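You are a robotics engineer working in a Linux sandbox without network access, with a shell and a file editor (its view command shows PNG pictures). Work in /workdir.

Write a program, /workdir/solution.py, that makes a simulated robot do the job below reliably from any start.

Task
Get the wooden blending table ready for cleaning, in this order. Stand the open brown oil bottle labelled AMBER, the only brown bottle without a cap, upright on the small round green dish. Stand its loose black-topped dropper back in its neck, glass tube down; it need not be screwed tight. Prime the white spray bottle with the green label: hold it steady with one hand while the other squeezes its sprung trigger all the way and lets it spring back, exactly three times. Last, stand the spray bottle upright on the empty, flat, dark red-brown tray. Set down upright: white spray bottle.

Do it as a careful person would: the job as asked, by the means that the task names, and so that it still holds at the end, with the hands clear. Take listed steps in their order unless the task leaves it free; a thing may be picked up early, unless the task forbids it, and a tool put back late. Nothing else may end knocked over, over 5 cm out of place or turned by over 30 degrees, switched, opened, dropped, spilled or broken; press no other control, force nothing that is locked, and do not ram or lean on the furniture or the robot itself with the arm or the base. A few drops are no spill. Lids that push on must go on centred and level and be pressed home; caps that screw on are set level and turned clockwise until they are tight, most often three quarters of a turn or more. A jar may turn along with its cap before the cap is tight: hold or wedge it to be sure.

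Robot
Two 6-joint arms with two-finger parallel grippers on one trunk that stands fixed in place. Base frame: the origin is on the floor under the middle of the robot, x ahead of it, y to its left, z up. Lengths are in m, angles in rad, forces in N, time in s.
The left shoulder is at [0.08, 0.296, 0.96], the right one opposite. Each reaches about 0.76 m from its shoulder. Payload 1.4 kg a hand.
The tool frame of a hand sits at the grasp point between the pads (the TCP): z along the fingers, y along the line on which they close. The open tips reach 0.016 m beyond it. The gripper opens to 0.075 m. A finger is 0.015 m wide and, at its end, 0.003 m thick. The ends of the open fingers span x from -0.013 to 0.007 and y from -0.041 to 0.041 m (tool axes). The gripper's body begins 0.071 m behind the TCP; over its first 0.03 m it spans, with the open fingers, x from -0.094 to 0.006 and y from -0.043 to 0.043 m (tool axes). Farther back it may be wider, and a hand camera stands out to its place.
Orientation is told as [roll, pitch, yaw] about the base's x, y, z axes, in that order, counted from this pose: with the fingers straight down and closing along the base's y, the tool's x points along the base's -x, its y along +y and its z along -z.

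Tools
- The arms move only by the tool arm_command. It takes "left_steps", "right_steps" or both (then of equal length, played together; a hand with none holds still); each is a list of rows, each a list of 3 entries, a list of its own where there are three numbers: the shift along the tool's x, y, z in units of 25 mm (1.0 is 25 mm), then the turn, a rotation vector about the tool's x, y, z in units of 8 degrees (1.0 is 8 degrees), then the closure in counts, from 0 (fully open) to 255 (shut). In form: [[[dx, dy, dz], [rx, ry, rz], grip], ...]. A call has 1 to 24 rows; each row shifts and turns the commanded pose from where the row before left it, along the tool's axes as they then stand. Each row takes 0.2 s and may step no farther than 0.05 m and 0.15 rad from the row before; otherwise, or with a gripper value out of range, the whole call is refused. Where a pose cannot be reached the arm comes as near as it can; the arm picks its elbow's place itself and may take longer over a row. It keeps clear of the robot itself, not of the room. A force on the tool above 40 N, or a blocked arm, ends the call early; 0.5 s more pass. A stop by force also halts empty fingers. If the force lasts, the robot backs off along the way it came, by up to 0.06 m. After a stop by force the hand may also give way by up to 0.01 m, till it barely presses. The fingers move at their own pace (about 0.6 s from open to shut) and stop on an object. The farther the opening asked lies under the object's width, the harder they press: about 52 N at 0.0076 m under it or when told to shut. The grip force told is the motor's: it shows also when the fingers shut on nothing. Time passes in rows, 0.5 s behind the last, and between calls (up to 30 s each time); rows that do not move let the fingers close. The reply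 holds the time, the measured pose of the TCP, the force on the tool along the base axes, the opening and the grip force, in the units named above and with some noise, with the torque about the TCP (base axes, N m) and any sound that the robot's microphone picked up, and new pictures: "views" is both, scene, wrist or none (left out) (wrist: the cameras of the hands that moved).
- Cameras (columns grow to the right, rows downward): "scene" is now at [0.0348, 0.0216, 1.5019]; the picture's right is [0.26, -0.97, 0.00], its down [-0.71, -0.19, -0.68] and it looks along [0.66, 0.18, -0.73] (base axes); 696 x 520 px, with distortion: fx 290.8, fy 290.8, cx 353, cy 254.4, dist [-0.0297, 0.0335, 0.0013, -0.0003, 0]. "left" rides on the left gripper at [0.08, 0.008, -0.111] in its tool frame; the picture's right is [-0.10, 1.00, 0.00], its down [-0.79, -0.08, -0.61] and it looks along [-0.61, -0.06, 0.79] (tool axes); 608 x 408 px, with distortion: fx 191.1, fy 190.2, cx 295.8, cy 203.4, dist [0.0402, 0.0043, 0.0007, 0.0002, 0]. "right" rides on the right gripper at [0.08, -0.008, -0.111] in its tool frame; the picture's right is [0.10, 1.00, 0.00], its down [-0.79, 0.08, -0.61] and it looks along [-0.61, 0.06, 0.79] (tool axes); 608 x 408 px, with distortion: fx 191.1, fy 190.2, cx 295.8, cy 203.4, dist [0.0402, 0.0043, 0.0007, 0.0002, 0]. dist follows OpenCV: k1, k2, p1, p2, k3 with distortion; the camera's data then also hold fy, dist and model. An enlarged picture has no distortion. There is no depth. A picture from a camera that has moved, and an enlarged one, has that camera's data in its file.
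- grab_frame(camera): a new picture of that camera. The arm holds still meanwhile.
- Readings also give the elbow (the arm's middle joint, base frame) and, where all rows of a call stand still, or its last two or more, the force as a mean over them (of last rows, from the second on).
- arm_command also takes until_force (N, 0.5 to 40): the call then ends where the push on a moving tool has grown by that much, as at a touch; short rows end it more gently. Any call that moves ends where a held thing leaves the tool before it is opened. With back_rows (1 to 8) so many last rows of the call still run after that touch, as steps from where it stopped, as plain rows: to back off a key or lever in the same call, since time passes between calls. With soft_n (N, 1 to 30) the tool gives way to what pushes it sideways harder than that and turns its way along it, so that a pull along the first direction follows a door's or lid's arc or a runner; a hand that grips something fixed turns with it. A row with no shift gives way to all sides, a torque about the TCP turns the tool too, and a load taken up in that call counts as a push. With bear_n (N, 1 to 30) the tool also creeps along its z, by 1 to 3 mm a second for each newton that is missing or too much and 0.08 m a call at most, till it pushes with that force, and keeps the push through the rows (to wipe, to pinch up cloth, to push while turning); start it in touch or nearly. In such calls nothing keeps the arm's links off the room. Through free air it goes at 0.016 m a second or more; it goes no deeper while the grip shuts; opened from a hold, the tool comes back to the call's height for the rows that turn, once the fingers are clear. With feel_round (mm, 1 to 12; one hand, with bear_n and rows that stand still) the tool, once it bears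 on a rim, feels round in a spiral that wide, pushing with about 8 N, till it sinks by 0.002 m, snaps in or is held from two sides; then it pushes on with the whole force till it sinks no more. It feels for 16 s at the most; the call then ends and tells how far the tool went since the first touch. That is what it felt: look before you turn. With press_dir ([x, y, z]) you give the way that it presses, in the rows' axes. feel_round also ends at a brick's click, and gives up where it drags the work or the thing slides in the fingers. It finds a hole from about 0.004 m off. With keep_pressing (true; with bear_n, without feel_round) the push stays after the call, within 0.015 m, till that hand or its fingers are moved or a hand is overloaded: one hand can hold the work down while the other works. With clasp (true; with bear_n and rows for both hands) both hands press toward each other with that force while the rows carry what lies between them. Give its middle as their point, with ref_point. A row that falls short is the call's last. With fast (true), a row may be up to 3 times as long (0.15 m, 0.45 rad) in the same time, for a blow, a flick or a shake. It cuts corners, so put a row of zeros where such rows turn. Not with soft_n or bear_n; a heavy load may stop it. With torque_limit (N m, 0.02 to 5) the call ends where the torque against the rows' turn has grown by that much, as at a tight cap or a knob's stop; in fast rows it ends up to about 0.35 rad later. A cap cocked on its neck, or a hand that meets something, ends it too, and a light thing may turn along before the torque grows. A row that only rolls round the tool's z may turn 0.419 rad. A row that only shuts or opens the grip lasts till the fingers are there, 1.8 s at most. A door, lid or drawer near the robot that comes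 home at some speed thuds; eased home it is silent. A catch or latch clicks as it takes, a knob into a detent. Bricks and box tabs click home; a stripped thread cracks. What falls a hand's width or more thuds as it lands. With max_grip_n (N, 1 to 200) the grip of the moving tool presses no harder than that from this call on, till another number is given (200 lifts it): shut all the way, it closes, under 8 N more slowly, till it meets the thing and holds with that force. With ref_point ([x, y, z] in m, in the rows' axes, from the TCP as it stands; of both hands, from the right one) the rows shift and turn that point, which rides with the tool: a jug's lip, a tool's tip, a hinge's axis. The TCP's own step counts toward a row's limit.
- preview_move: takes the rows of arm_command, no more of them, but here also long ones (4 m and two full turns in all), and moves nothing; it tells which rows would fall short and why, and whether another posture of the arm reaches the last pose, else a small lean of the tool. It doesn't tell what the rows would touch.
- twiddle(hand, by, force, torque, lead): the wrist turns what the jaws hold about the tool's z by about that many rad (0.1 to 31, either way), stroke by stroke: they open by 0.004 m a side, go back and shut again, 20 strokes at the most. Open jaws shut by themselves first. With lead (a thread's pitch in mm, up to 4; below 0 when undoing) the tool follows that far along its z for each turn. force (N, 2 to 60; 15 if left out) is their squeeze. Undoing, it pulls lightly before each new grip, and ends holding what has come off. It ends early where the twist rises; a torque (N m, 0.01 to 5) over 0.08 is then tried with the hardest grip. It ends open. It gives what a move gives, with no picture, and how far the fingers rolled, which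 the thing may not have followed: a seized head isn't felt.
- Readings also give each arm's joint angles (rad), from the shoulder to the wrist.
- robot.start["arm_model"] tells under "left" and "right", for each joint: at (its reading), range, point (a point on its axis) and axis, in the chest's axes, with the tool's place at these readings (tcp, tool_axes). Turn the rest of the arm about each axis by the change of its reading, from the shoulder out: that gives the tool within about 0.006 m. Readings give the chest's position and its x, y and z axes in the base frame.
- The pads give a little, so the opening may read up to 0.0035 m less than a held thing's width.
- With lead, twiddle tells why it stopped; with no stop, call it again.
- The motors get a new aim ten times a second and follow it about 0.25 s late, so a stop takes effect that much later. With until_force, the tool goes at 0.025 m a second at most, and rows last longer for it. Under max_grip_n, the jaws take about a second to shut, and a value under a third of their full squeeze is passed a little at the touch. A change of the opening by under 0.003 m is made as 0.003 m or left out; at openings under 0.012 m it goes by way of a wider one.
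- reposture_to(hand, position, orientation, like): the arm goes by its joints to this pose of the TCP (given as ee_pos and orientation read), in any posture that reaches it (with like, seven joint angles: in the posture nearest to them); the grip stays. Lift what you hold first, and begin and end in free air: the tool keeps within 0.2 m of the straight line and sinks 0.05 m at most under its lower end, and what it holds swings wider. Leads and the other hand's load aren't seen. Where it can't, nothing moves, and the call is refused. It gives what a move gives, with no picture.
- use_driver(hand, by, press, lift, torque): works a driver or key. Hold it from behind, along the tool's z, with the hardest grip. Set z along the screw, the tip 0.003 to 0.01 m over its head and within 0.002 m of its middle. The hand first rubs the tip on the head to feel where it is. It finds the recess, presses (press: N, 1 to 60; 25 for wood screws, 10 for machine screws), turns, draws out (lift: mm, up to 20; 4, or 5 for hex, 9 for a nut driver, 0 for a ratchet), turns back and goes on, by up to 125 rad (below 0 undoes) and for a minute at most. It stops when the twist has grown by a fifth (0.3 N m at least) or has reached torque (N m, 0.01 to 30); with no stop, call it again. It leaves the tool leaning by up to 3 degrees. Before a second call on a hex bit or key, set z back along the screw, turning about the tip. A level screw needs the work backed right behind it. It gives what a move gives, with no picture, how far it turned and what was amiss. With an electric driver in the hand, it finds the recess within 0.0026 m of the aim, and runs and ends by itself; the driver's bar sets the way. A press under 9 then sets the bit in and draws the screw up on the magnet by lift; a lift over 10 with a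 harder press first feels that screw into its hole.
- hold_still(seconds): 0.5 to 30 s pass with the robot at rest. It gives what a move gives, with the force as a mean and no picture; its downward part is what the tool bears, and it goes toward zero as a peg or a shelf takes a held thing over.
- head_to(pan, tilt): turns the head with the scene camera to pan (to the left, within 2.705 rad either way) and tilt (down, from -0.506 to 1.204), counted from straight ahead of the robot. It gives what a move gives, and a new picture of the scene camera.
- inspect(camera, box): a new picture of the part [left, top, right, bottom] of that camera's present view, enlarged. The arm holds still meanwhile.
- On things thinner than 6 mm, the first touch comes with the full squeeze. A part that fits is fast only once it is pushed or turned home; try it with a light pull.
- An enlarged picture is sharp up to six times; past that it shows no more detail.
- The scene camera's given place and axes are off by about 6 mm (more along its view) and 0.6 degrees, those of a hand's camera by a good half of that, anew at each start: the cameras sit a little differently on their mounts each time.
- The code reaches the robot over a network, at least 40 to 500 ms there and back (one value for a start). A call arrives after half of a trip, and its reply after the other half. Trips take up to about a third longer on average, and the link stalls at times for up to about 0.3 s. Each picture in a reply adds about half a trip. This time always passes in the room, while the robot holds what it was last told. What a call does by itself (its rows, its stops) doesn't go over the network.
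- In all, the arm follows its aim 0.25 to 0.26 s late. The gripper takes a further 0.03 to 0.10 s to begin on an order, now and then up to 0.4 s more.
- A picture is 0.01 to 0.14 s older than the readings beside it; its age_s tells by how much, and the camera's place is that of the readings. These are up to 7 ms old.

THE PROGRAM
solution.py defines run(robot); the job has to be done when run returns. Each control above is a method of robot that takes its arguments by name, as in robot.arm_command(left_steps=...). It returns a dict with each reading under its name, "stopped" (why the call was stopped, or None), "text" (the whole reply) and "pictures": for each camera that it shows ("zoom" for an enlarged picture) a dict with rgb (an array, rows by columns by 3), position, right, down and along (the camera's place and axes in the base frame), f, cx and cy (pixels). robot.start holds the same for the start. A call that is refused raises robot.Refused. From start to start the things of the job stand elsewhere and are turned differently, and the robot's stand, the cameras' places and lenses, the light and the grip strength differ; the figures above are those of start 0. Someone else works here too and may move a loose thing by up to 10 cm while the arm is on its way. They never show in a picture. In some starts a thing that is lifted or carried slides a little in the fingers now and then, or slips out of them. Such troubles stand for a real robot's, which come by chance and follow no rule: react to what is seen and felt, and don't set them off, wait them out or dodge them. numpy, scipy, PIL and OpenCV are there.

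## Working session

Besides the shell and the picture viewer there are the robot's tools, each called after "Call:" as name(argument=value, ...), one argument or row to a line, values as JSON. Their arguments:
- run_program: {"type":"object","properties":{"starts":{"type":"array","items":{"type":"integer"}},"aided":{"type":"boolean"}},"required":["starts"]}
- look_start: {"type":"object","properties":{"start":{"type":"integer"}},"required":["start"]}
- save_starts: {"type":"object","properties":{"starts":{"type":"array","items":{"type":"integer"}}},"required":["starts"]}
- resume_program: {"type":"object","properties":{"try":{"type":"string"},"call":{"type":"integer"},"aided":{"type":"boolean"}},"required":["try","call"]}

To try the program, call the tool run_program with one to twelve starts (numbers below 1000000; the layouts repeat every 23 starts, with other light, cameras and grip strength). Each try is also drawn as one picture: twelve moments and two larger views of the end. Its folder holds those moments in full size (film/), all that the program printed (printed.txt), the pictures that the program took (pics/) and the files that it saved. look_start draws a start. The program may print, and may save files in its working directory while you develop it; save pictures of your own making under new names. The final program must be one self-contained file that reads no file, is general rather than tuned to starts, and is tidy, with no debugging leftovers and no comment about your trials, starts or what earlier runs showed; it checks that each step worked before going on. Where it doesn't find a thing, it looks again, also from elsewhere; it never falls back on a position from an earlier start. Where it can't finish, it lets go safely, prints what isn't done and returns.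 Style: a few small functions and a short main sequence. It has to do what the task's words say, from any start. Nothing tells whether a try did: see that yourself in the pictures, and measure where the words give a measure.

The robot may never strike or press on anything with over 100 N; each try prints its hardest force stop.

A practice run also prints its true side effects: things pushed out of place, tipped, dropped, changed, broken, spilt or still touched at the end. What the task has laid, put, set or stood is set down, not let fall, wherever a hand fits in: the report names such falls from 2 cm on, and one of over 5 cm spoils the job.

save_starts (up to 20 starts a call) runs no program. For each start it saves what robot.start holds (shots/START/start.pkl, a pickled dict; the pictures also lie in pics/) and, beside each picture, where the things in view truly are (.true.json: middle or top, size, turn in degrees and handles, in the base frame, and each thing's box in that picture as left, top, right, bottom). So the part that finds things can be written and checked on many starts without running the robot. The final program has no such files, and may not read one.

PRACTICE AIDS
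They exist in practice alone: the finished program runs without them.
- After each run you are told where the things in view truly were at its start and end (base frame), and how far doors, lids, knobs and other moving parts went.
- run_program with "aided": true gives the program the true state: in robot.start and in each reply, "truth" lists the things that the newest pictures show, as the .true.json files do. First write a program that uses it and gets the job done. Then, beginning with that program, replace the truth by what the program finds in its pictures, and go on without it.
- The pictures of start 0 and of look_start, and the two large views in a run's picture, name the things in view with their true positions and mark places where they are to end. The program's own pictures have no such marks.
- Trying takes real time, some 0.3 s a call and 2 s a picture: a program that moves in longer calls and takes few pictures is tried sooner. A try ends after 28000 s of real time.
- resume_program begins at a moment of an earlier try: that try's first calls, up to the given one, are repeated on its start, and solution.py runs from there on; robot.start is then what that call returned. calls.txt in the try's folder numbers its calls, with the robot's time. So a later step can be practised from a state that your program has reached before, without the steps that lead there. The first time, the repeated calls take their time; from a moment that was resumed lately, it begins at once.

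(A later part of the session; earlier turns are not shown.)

```bash
cd /workdir && for s in 25 26 28; do echo == $s; sed -n '/PLAN spray -> tray/,$p' runs/025_start$s/log.txt | grep -E 'REL|lower|SETB|PLAN|shut' | cut -c1-110; done
```

```text
== 25
#265 t334 PLAN spray -> tray right z0.187 p0 h64->17 [ 0.436 -0.083] [ 0.611 -0.106]
#278 t356 shut right 0.0324 40.7 shift [-4.7 -5.9 -3.2] turn [-1.4  0.8  1.4]
#305 t383 REL est [-14.2   1.2 175.8] err [-25.2   0.2  13.8]
#309 t388 REL est [ -1.8   2.9 150.5] err [-24.8  -0.1  14.5]
#312 t390 REL est [  3.9   0.4 147.6] err [-20.1  -0.6  11.6]
#312 t390 lower from [ 1.5  2.3 14.6]
#316 t400 lowered to [6.7 0.  0. ]
#318 t400 REL est [  8.3  -1.6 143.2] err [-11.7  -0.6   8.2]
#318 t400 SETBACK the spray bottle is not in the middle of the tray
#344 t426 REL est [ -0.3  -4.8 180.6] err [-21.3   1.2  11.6]
#351 t434 REL est [ -4.4   2.4 156.2] err [-23.4   2.4  14.2]
#355 t438 REL est [ -1.8   0.9 153.3] err [-24.8   1.9  15.3]
#355 t438 lower from [-0.6  1.8 20.3]
#359 t448 lowered to [ 5.6 -0.2  0. ]
#361 t448 REL est [  3.2  -0.4 149.3] err [-20.8   2.6  14.3]
== 26
#275 t322 PLAN spray -> tray left z0.187 p0 h-31->-40 [ 0.46  -0.176] [ 0.578 -0.075]
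#289 t345 shut left 0.0312 45.1 shift [-6.1  4.2 -2.6] turn [0.6 0.2 1.1]
#314 t369 REL est [ -8.2   6.2 182.8] err [ 2.8  3.2 -5.2]
#321 t377 REL est [ -1.8   1.6 154.2] err [ 0.2  4.6 -2.8]
#321 t377 lower from [-0.7  1.3 21.2]
#324 t386 lowered to [-3.9 -1.3 -0. ]
#326 t386 REL est [ -2.9  -1.9 132.3] err [ 1.1  4.1 -3.7]
== 28
#323 t287 PLAN spray -> tray right z0.187 p0 h30->-22 [ 0.455 -0.09 ] [ 0.615 -0.086]
#339 t304 shut right 0.0306 43.1 shift [ 7.6  2.4 -1.5] turn [0.3 1.4 1.5]
#368 t327 REL est [ -7.5   7.2 189.4] err [-11.5   5.2   6.4]
#375 t332 REL est [  1.2   0.8 150.9] err [-10.8   5.8   8.9]
#375 t332 lower from [ 2.1  0.2 17.9]
#381 t341 lowered to [ 0.6 -1.4  0. ]
#383 t341 REL est [  4.5  -3.3 136.3] err [-4.5  3.7  1.3]
```

```bash
cd /workdir; ls; ls dev; wc -l src/*
```

```text
__pycache__
dev
pics
runs
shots
solution.py
src
start0
view
_lib.py
arm0.py
base.py
big.py
build.sh
c2.py
c3.py
c4.py
calib.py
cm.py
col.py
d1.py
d2.py
data.py
e.py
e1.py
e2.py
e3.py
e4.py
e5.py
e6.py
e7.py
e8.py
e9.py
ed.py
f1.py
f2.py
f3.py
f4.py
f5.py
f6.py
f7.py
h1.py
hook.py
joints.py
lay0.pkl
lay1.pkl
lay10.pkl
lay11.pkl
lay12.pkl
lay13.pkl
lay14.pkl
lay15.pkl
lay16.pkl
lay17.pkl
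lay18.pkl
lay19.pkl
lay2.pkl
lay20.pkl
lay21.pkl
lay22.pkl
lay3.pkl
lay4.pkl
lay5.pkl
lay6.pkl
lay7.pkl
lay8.pkl
lay9.pkl
manh.py
mont.py
p.sh
pl.py
pl2.py
pl3.py
prof.py
q1.py
qs.py
rect.py
redo.py
req.py
res.py
sh2.py
show.py
sim.py
sol_021.py
t1.py
t2.py
t3.py
t4.py
t5.py
tb.py
tb2.py
tb3.py
tb4.py
tr.py
v1.py
v2.py
v3.py
v4.py
v5.py
v6.py
v7.py
v8.py
   81 src/10_head.py
  103 src/20_view.py
   54 src/30_shapes.py
  136 src/40_fit.py
   77 src/45_find.py
  141 src/50_arm.py
  173 src/60_plan.py
  141 src/65_bench.py
  238 src/70_moves.py
  251 src/80_main.py
 1395 total
```

```bash
cd /workdir; cat src/10_head* src/20_view* src/30_shapes* src/40_fit* src/45_find*
```

```text
"""Oil bottle onto the dish, dropper into its neck, spray bottle primed and stood on the tray."""
from collections import namedtuple

import cv2
import numpy as np
from scipy.optimize import least_squares
from scipy.spatial.transform import Rotation, Slerp

TABLE = 0.93
UP = np.array([0.0, 0.0, 1.0])
DEG = np.pi / 180


class Setback(Exception):
    """A step did not go as planned."""


# ---------------------------------------------------------------- poses

Pose = namedtuple("Pose", "p R")
FINGERS_DOWN = np.diag([-1.0, 1.0, -1.0])
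FINGERS_AHEAD = np.array([[0.0, 0.0, 1.0], [0.0, 1.0, 0.0], [-1.0, 0.0, 0.0]])


def rot(vector):
    return Rotation.from_rotvec(vector).as_matrix()


def rotvec(matrix):
    return Rotation.from_matrix(matrix).as_rotvec()


def unit(v):
    return v / np.linalg.norm(v, axis=-1, keepdims=True)


def level(heading):
    return np.array([np.cos(heading), np.sin(heading), 0.0])


def bearing(v):
    return np.arctan2(v[1], v[0])


def aim(heading, pitch):
    """Tool axes with the fingers pointing along heading, pitch below the horizontal."""
    return rot(UP * heading) @ rot([0, pitch, 0]) @ FINGERS_AHEAD


def shifted(pose, by):
    return Pose(pose.p + by, pose.R)


def within(frame, pose):
    """The pose as seen from frame."""
    return Pose((pose.p - frame.p) @ frame.R, frame.R.T @ pose.R)


def riding(frame, local):
    """The pose of what lies at local within frame."""
    return Pose(frame.p + frame.R @ local.p, frame.R @ local.R)


def apart(a, b):
    """The distance of two poses as seen from above."""
    return np.linalg.norm((a.p - b.p)[:2])


def lean(pose):
    return np.arccos(pose.R[2, 2].clip(-1, 1))


def paced(way, step):
    """Poses along a way of poses, at most step apart, that start and end gently."""
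    turns = Rotation.from_matrix([pose.R for pose in way])
    points = np.array([pose.p for pose in way])
    lengths = np.maximum(np.linalg.norm(np.diff(points, axis=0), axis=1), 0.3 * (turns[1:] * turns[:-1].inv()).magnitude())
    marks = np.r_[0, np.cumsum(lengths + 1e-9)]
    t = np.linspace(0, 1, int(np.ceil(1.5 * marks[-1] / step)) + 1)[1:]
    at = marks[-1] * (t * t * (3 - 2 * t)).clip(0, 1)
    return list(map(Pose, np.stack([np.interp(at, marks, x) for x in points.T], 1), Slerp(marks, turns)(at).as_matrix()))


# ---------------------------------------------------------------- pictures

class View:
    """A picture with its camera; turn and shift correct the camera's told pose."""

    def __init__(self, picture, turn=np.eye(3), shift=np.zeros(3)):
        self.rgb = picture["rgb"]
        self.size = np.array(self.rgb.shape[1::-1])
        self.position = picture["position"] + shift
        self.axes = np.array([picture[k] for k in ("right", "down", "along")]) @ turn.T
        self.focal = np.array([picture["f"], picture.get("fy", picture["f"])])
        self.centre = np.array([picture["cx"], picture["cy"]])
        self.dist = np.array(picture.get("dist", np.zeros(5)), float)

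    def pixels(self, points):
        local = (points - self.position) @ self.axes.T
        xy = local[..., :2] / np.maximum(local[..., 2:], 1e-3)
        r2 = np.minimum((xy * xy).sum(-1, keepdims=True), 5)
        k1, k2, p1, p2, _ = self.dist
        swirl = np.array([p2, p1])
        xy = xy * (1 + k1 * r2 + k2 * r2 * r2 + 2 * (xy @ swirl)[..., None]) + swirl * r2
        return self.centre + self.focal * xy

    def rays(self, pixels):
        xy = (np.reshape(pixels, (-1, 1, 2)) - self.centre) / self.focal
        xy = cv2.undistortPoints(xy, np.eye(3), self.dist).reshape(-1, 2)
        return unit(np.c_[xy, np.ones(len(xy))] @ self.axes)

    def depth(self, points):
        return (points - self.position) @ self.axes[2]

    def shows(self, pixels):
        return ((pixels >= 0) & (pixels <= self.size - 1)).all(-1)


def sample(image, pixels):
    """The image's values at pixels (any shape by 2), interpolated."""
    flat = pixels.reshape(-1, 2).astype(np.float32)
    padded = np.resize(flat, (len(flat) // 1024 + 1, 1024, 2))
    values = cv2.remap(image, padded, None, cv2.INTER_LINEAR, borderMode=cv2.BORDER_REPLICATE)
    return values.reshape(-1, *image.shape[2:])[:len(flat)].reshape(pixels.shape[:-1] + image.shape[2:])


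def ramp(values, zero, one):
    return np.clip((values - zero) / (one - zero), 0, 1)


def table_grid(step):
    x, y = np.meshgrid(np.arange(0.28, 0.86, step), np.arange(-0.56, 0.66, step), indexing="ij")
    return np.stack([x, y, np.full_like(x, TABLE)], -1)


def wood_colour(view):
    """The table top's colour in this view, in a list that is empty if it isn't shown: the reference for all colours."""
    pixels = view.pixels(table_grid(0.01))
    seen = sample(view.rgb, pixels[view.shows(pixels)]).astype(float).reshape(-1, 3)
    wood = seen[(seen[:, 2] < 0.7 * seen[:, 0]) & (seen[:, 1] > 0.55 * seen[:, 0]) & (seen[:, 0] > 90)]
    return [np.median(wood, 0)] if len(wood) > 30 else []


def colour_maps(view, wood):
    """For each colour class, how well each pixel belongs to it (0 to 1)."""
    rgb = (cv2.GaussianBlur(view.rgb.astype(np.float32), (0, 0), 0.7) / wood * [1, 0.71, 0.45]).astype(np.float32)
    r, g, b = cv2.split(rgb + 0.02)
    green = ramp(g / r, 1.0, 1.12) * ramp(g, 0.12, 0.2) * ramp(b / g, 1.25, 1.1)
    maps = {
        "rgb": rgb,
        "dark": ramp(r, 0.55, 0.35) * (1 - green),
        "black": ramp(r, 0.3, 0.17) * (1 - green),
        "green": green,
        "teal": ramp(g / r, 0.95, 1.15) * ramp(g, 0.07, 0.13) * ramp(b / r, 0.8, 1.0),
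        "pale": ramp(b / r, 0.62, 0.76) * ramp(r, 0.4, 0.55) * (1 - green),
        "glaze": ramp(g / r, 0.87, 0.98) * ramp(g, 0.08, 0.15),
        "white": ramp(b / r, 0.55, 0.68) * ramp(g, 0.12, 0.25),
        "steel": ramp(b / r, 0.5, 0.65),
        "tray": np.maximum(ramp(g, 0.2, 0.13), ramp(g, 0.45, 0.35) * ramp(b / g, 0.68, 0.8)) * ramp(g / r, 1.1, 1.0),
        "dim": ramp(g, 0.47, 0.35) * ramp(r, 0.12, 0.2) * ramp(g / r, 1.02, 0.92),
    }
    maps["oil"] = np.maximum(maps["dark"], maps["pale"])
    maps["label"] = np.maximum(maps["dark"], maps["white"] * (1 - green))
    return maps


def squaring(view, free):
    """The turn of the view that makes the room's straight edges upright and square."""
    grey = (255 * (cv2.cvtColor(view.rgb, cv2.COLOR_RGB2GRAY) / 255) ** 0.7).astype(np.uint8)
    ends = cv2.createLineSegmentDetector().detect(grey)[0].reshape(-1, 2, 2)
    length = np.linalg.norm(ends[:, 0] - ends[:, 1], axis=1)
    keep = (length > 12) & (sample(free, ends.mean(1)) > 0)
    a, b = view.rays(ends[keep, 0]), view.rays(ends[keep, 1])
    middle, normal, weight = unit(a + b), unit(np.cross(a, b)), np.sqrt(length[keep].clip(None, 80) / 20)

    def slants(x):
        return normal @ rot(x).T / np.sqrt((1 - (middle @ rot(x).T) ** 2).clip(0.05)) / DEG

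    x = np.zeros(3)
    for scale in (5, 3, 2, 1.3, 1, 0.7):
        nearest = np.arange(len(normal)), np.abs(slants(x)).argmin(1)
        trust = weight / (1 + (slants(x)[nearest] / scale) ** 2)
        x = least_squares(lambda x: np.r_[trust * slants(x)[nearest], x / (4 * DEG)], x).x
    return rot(x)


# ---------------------------------------------------------------- the things' shapes
# Convex parts as point clouds; the origin is the middle of the foot, x along the nozzle.

def rings(*levels, power=2):
    """Stacked rings from (half length, half width, height) in mm; a higher power squares them."""
    a = np.arange(0, 360, 7.5) * DEG
    c, s = (np.sign(f) * np.abs(f) ** (2 / power) for f in (np.cos(a), np.sin(a)))
    return np.vstack([np.c_[x * c, y * s, np.full_like(a, z)] for x, y, z in levels]) / 1000


def turned(*profile):
    return rings(*[(r, r, z) for r, z in profile])


def slab(half, *corners):
    """A plate of the given half thickness with (x, z) corners, in mm."""
    return np.array([(x, y, z) for x, z in corners for y in (-half, half)]) / 1000


SHAPES = {
    "bottle": [("label", turned((22.4, 14.1), (22.4, 54.4))),
               ("dark", turned((20.2, 0), (22.1, 2.5), (22.1, 14.1))),
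               ("dark", turned((22.1, 54.4), (22.1, 62), (21.4, 67), (18.4, 72), (13.5, 76), (9.5, 78.5))),
               ("dark", turned((8.9, 78), (8.9, 93)))],
    "dropper": [("black", turned((13.15, 62.4), (13.15, 80.3), (11.6, 82.8))),
                ("black", turned((6.7, 82.8), (6.7, 95))),
                ("black", turned((6.7, 94), (7.5, 101.6), (6.2, 107.4), (2.5, 109.8)))],
    "dish": [("glaze", turned((39, 8.5), (39, 10)))],
    "tray": [("tray", rings((72.3, 52.3, 1), (74.5, 54.5, 7), (74.3, 54.3, 11.5), power=15))],
    "spray": [("white", rings((47, 25, 0), *[(51, 29, z) for z in (6, 40, 70, 100)], (47, 27.5, 120), (37, 23.5, 140), power=2.8)),
              ("white", rings((37, 23.5, 140), (24, 18, 160), (17, 15, 172), power=2.3)),
              ("white", turned((15, 172), (13, 182), (13, 208))),
              ("white", slab(11, (-37, 238), (-20, 238), (43, 248), (44, 268), (-22, 269), (-31, 261))),
              ("white", slab(11, (-40, 231), (-35, 226), (-20, 238), (-37, 238))),
              ("teal", turned((16, 208), (16, 227))),
              ("teal", turned((10.5, 227), (10.5, 238))),
              ("teal", slab(5, (33.5, 245), (39.5, 246), (46, 222), (40, 222))),
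              ("teal", slab(5, (40, 222), (46, 222), (44.5, 201), (38.5, 201))),
              ("teal", slab(7, (45, 252), (57, 252), (57, 267), (45, 267)))],
}


def middle_of(shape):
    return np.mean([cloud.mean(0) for _, cloud in shape], 0)


def place(pose, local):
    return pose.p + local @ pose.R.T


def standing(p, yaw=0.0):
    return Pose(np.array([p[0], p[1], TABLE]), rot(UP * yaw))


# ---------------------------------------------------------------- fitting outlines

def uncovered(view, covers):
    """The mask of the pixels that these convex clouds leave free."""
    free = np.ones(view.rgb.shape[:2], np.uint8)
    for cloud in covers:
        if view.depth(cloud).min() > 0.02:
            cv2.fillConvexPoly(free, cv2.convexHull(view.pixels(cloud).astype(np.int32)), 0)
    return free


class Sight:
    """A view with its colour maps and the mask of its free pixels."""

    def __init__(self, view, wood, covers=()):
        self.view, self.maps, self.free = view, colour_maps(view, wood), uncovered(view, covers)

    def shows(self, pixels):
        return self.view.shows(pixels) & (sample(self.free, pixels) > 0)


def outline(view, shape, pose, count=50):
    """For each part: its colour, and the local points, pixels and outward normals of its visible outline."""
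    hulls, toward = [], ((view.position - pose.p) @ pose.R) * [1, 1, 0]
    for colour, cloud in shape:
        pixels = view.pixels(place(pose, cloud)).astype(np.float32)
        near = np.flatnonzero((np.abs(pixels - view.size / 2) < 2 * view.size).all(1))
        if len(near) > 3:
            order = near[cv2.convexHull(pixels[near], returnPoints=False)[:, 0]]
            hulls.append((colour, cloud[order], pixels[order], cloud.mean(0)))
    spacing = min(sum(cv2.arcLength(h[2], True) for h in hulls) / (count * (1 + len(hulls))), 400 / count)
    parts = []
    for colour, corners, hull, _ in hulls:
        sides = np.roll(hull, -1, 0) - hull
        lengths = np.r_[0, np.cumsum(np.linalg.norm(sides, axis=1))]
        marks = np.arange(0, lengths[-1] - 0.1, spacing / (4 if colour == "teal" else 1))
        at = np.interp(marks, lengths, np.arange(len(lengths)))
        k, share = at.astype(int), (at % 1)[:, None]
        local = corners[k] + share * (np.roll(corners, -1, 0) - corners)[k]
        pixels, normals = view.pixels(place(pose, local)), unit(sides[k][:, ::-1] * [1, -1])
        keep = (np.abs(pixels - view.size / 2) < 0.7 * view.size).all(1)
        for other_colour, _, other, middle in hulls:
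            if other is not hull:
                beside = np.array([cv2.pointPolygonTest(other, q, False) < 0 for q in pixels + 2 * normals])
                keep &= beside | (((local - middle) @ toward > 0) & ([colour, other_colour].count("teal") == 1))
        if keep.any():
            parts.append((colour, local[keep], pixels[keep], normals[keep]))
    return parts


def slide(sight, shape, pose, reach):
    """Score and pose where the outline, slid across the picture by up to reach, best parts colour from ground."""
    view = sight.view
    metres = view.depth(place(pose, middle_of(shape))) / view.focal[0]
    steps = np.linspace(-reach, reach, 21) / metres
    shifts = np.stack(np.meshgrid(steps, steps), -1).reshape(-1, 1, 2)
    gap, contrasts, shown = max(2.0, steps[1] - steps[0]), [], []
    for colour, _, pixels, normals in outline(view, shape, pose, 25):
        at = pixels + shifts
        contrasts.append(sample(sight.maps[colour], at - gap * normals) - sample(sight.maps[colour], at + gap * normals))
        shown.append(sight.shows(at))
    if not shown:
        return 0.0, pose
    shown = np.hstack(shown)
    score = (np.hstack(contrasts) * shown).mean(1) / shown.mean(1).clip(0.4)
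    return score.max(), shifted(pose, shifts[score.argmax(), 0] @ view.axes[:2] * metres)


def edges(sight, shape, pose, width):
    """Outline points, the pixels of the nearby edges, the normals, and how sure each edge is."""
    offsets = np.arange(-np.ceil(2.5 * width) - 3, np.ceil(2.5 * width) + 4)
    found = [(np.zeros((0, 3)), np.zeros((0, 2)), np.zeros((0, 2)), np.zeros(0))]
    for colour, local, pixels, normals in outline(sight.view, shape, pose):
        line = pixels[:, None] + offsets[:, None] * normals[:, None]
        rgb, member = sample(sight.maps["rgb"], line), sample(sight.maps[colour], line)
        change = np.linalg.norm(rgb[:, 4:-2] - rgb[:, 2:-4], axis=2)
        own = member[:, :-6] * (1 - 0.7 * member[:, 6:]) * np.exp(-0.5 * (offsets[3:-3] / width) ** 2)
        weight = change ** 2 * own + 1e-9
        hit = pixels + normals * (weight @ offsets[3:-3] / weight.sum(1))[:, None]
        sure = (np.minimum(change / 0.1, 1) * own).max(1)
        seen = sight.shows(line[:, 1:-1]).all(1)
        found.append((local[seen], hit[seen], normals[seen], sure[seen]))
    return [np.concatenate(column) for column in zip(*found)]


def tube_line(sight, backdrop, pose, reach):
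    """Like edges, for the middle of the dropper's faint glass tube: a ridge 6 mm wide that the backdrop lacks."""
    view, cell, half = sight.view, 0.00025, 11
    local = np.outer(np.linspace(0.009, 0.044, 36), UP)
    pixels = view.pixels(place(pose, local))
    normal = unit(pixels[-1] - pixels[0])[::-1] * [1, -1]
    across = normal * (cell * view.focal[0] / view.depth(place(pose, local)))[:, None]
    shifts, slants = np.arange(-int(reach / cell), int(reach / cell) + 1), np.arange(-12, 13)
    wide = shifts[-1] + slants[-1] + half + 2
    line = pixels[:, None] + np.arange(-wide, wide + 1)[:, None] * across[:, None]
    behind = sample(backdrop.maps["rgb"], backdrop.view.pixels(view.position + view.rays(line)).reshape(line.shape))
    strip = cv2.GaussianBlur(np.log((sample(sight.maps["rgb"], line) + 0.05) / (behind + 0.05)), (0, 0), 1.2, sigmaY=2)
    steps = (strip[:, 4:] - strip[:, :-4]) * sight.shows(line)[:, 2:-2, None]
    ridge = -(steps[:, :-2 * half] * steps[:, 2 * half:]).sum(2)
    ridge = np.sign(ridge) * np.tanh(np.sqrt(np.abs(ridge)) / 0.15)
    ways = shifts[:, None, None] + slants[:, None] * np.linspace(-1, 1, len(local))
    scores = ridge[np.arange(len(local)), np.rint(ways).astype(int) + wide - half - 2].mean(2) - 0.001 * slants ** 2
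    way = ways[np.unravel_index(scores.argmax(), scores.shape)]
    sure = 2 * ramp(scores.max(), 0.08, 0.2) * sight.shows(pixels)
    return local, pixels + way[:, None] * across, np.tile(normal, (len(local), 1)), sure


def fit(sights, shape, guess, spread, start=None, lines=()):
    """The pose that lays the outline on the pictures' edges, and the share of the outline that is confirmed.

    spread: how far the guess may be off, along x, y, z (m) and about them (rad). lines: more edges, with their sights.
    """
    middle, start = middle_of(shape), start or guess

    def pose_of(x):
        R = rot(x[3:]) @ guess.R
        return Pose(place(guess, middle) + x[:3] - R @ middle, R)

    def misses(x):
        pose = pose_of(x)
        off = [sure * ((sight.view.pixels(place(pose, local)) - hit) * normals).sum(1) / 4
               for sight, (local, hit, normals, sure) in found + list(lines)]
        return np.hstack(off + [x / spread])

    x = np.r_[place(start, middle) - place(guess, middle), rotvec(start.R @ guess.R.T)]
    for width in (8, 6, 4, 3, 2, 2):
        found = [(sight, edges(sight, shape, pose_of(x), width)) for sight in sights]
        sureness = np.hstack([edge[3] for _, edge in found])
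        if sureness.sum() < 12:
            return guess, 0.0
        now = misses(x)
        slopes = np.stack([misses(x + step) - now for step in 1e-5 * np.eye(6)], 1) / 1e-5
        x = x - np.linalg.lstsq(slopes, now, rcond=None)[0]
    return pose_of(x), float(np.mean(sureness > 0.5))


# ---------------------------------------------------------------- finding things

def lattice(toward, across, heights):
    return np.stack(np.meshgrid(toward, across, heights), -1).reshape(-1, 3) / 1000


def arc(radii, height, half=180):
    a = np.linspace(-half, half, 12) * DEG
    return np.array([(r * np.cos(t), r * np.sin(t), height) for r in radii for t in a]) / 1000


# Colour, whether it is wanted, and points (toward the camera, across, up) where that is tested.
PROBES = {
    "bottle": [("dark", True, lattice(0, [-10, 0, 10], [68, 76])), ("dark", True, lattice(20, [-7, 0, 7], 5)),
               ("oil", True, lattice(0, [-14, 0, 14], [20, 35, 50])), ("oil", False, arc([33], 0, 80)),
               ("oil", False, lattice(0, [-30, 30, 0], [15, 45, 115]))],
    "dropper": [("black", True, lattice(0, [-6, 0, 6], [68, 74, 80])), ("black", True, lattice(0, 0, [92, 100])),
                ("oil", False, lattice(0, [-20, 20], [62, 72, 82])), ("oil", False, lattice(12, [-8, 0, 8], [40, 52]))],
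    "dish": [("green", True, arc([15, 30], 8)), ("green", False, arc([48], 8))],
    "tray": [("dim", True, arc([25, 48], 4)), ("dim", False, arc([100], 4))],
    "spray": [("pale", True, lattice(0, [-15, 0, 15], [105, 130, 150])), ("pale", True, lattice(0, 0, [180, 195, 260])),
              ("pale", True, lattice(22, [-8, 8], 3)), ("pale", False, lattice(0, [-28, 28], [185, 195])),
              ("pale", False, arc([60], 0, 70))],
}
YAWS = {"spray": np.arange(0, 360, 15) * DEG, "tray": np.arange(0, 180, 10) * DEG}


def candidates(sight, kind, most=5):
    """The places on the table where the colours best suit a standing thing of this kind."""
    spots = table_grid(0.004).reshape(-1, 3)
    score = np.ones(len(spots))
    for colour, wanted, points in PROBES[kind]:
        toward = unit((sight.view.position - spots) * [1, 1, 0])
        frames = np.stack([toward, np.cross(UP, toward), np.broadcast_to(UP, toward.shape)], 1)
        pixels = sight.view.pixels(spots[:, None] + points @ frames)
        values = sample(sight.maps[colour], pixels)
        score *= ((values if wanted else 1 - values) * sight.view.shows(pixels)).mean(1)
        spots, score = spots[score > 0.12], score[score > 0.12]
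        if not len(spots):
            return []
    best = []
    for spot in spots[np.argsort(-score)]:
        if len(best) < most and all(np.linalg.norm(spot - other) > 0.045 for other in best):
            best.append(spot)
    return best


def capped(sight, pose):
    """Whether this bottle wears a black cap where an open one shows its brown neck."""
    frame = Pose(pose.p, rot(UP * bearing(sight.view.position - pose.p)))
    neck, shoulder = (np.median(sample(sight.maps["rgb"][..., 0], sight.view.pixels(place(frame, points))))
                      for points in (lattice(8, range(-5, 6), range(85, 92)), lattice(19, range(-9, 10), range(62, 73))))
    return neck < 0.6 * shoulder


def front_edge(sight):
    """How far ahead the table top begins."""
    grid = table_grid(0.005)[:50, 50:170]
    off = np.median(sample(sight.maps["dim"], sight.view.pixels(grid)), 1) > 0.5
    return grid[np.flatnonzero(off).max() if off.any() else 0, 0, 0]


def clutter(sight, edge, known):
    """Blocks round the dark, tall things that stand on the table besides the known ones."""
    grid = table_grid(0.008)

    def share(colour, heights):
        return np.mean([sample(sight.maps[colour], sight.view.pixels(grid + h * UP)) for h in heights], 0)

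    solid = (share("dark", [0.004, 0.07, 0.08, 0.1]) > 0.75) & (share("oil", [0.02, 0.04, 0.055]) > 0.75)
    solid &= sight.view.shows(sight.view.pixels(grid)) & (grid[..., 0] > edge + 0.12)
    for kind, pose in known.items():
        solid &= np.linalg.norm((grid - pose.p)[..., :2], axis=2) > (0.1 if kind == "tray" else 0.055)
    fronts = [strip[marks] for strip, marks in zip(np.array_split(grid, 50, 1), np.array_split(solid, 50, 1))]
    return [(cells[0, 0] + 0.15, cells[:, 1].mean(), 0, 0.15, 0.012, 0.005, TABLE, TABLE + 0.13) for cells in fronts if len(cells) > 3]
```

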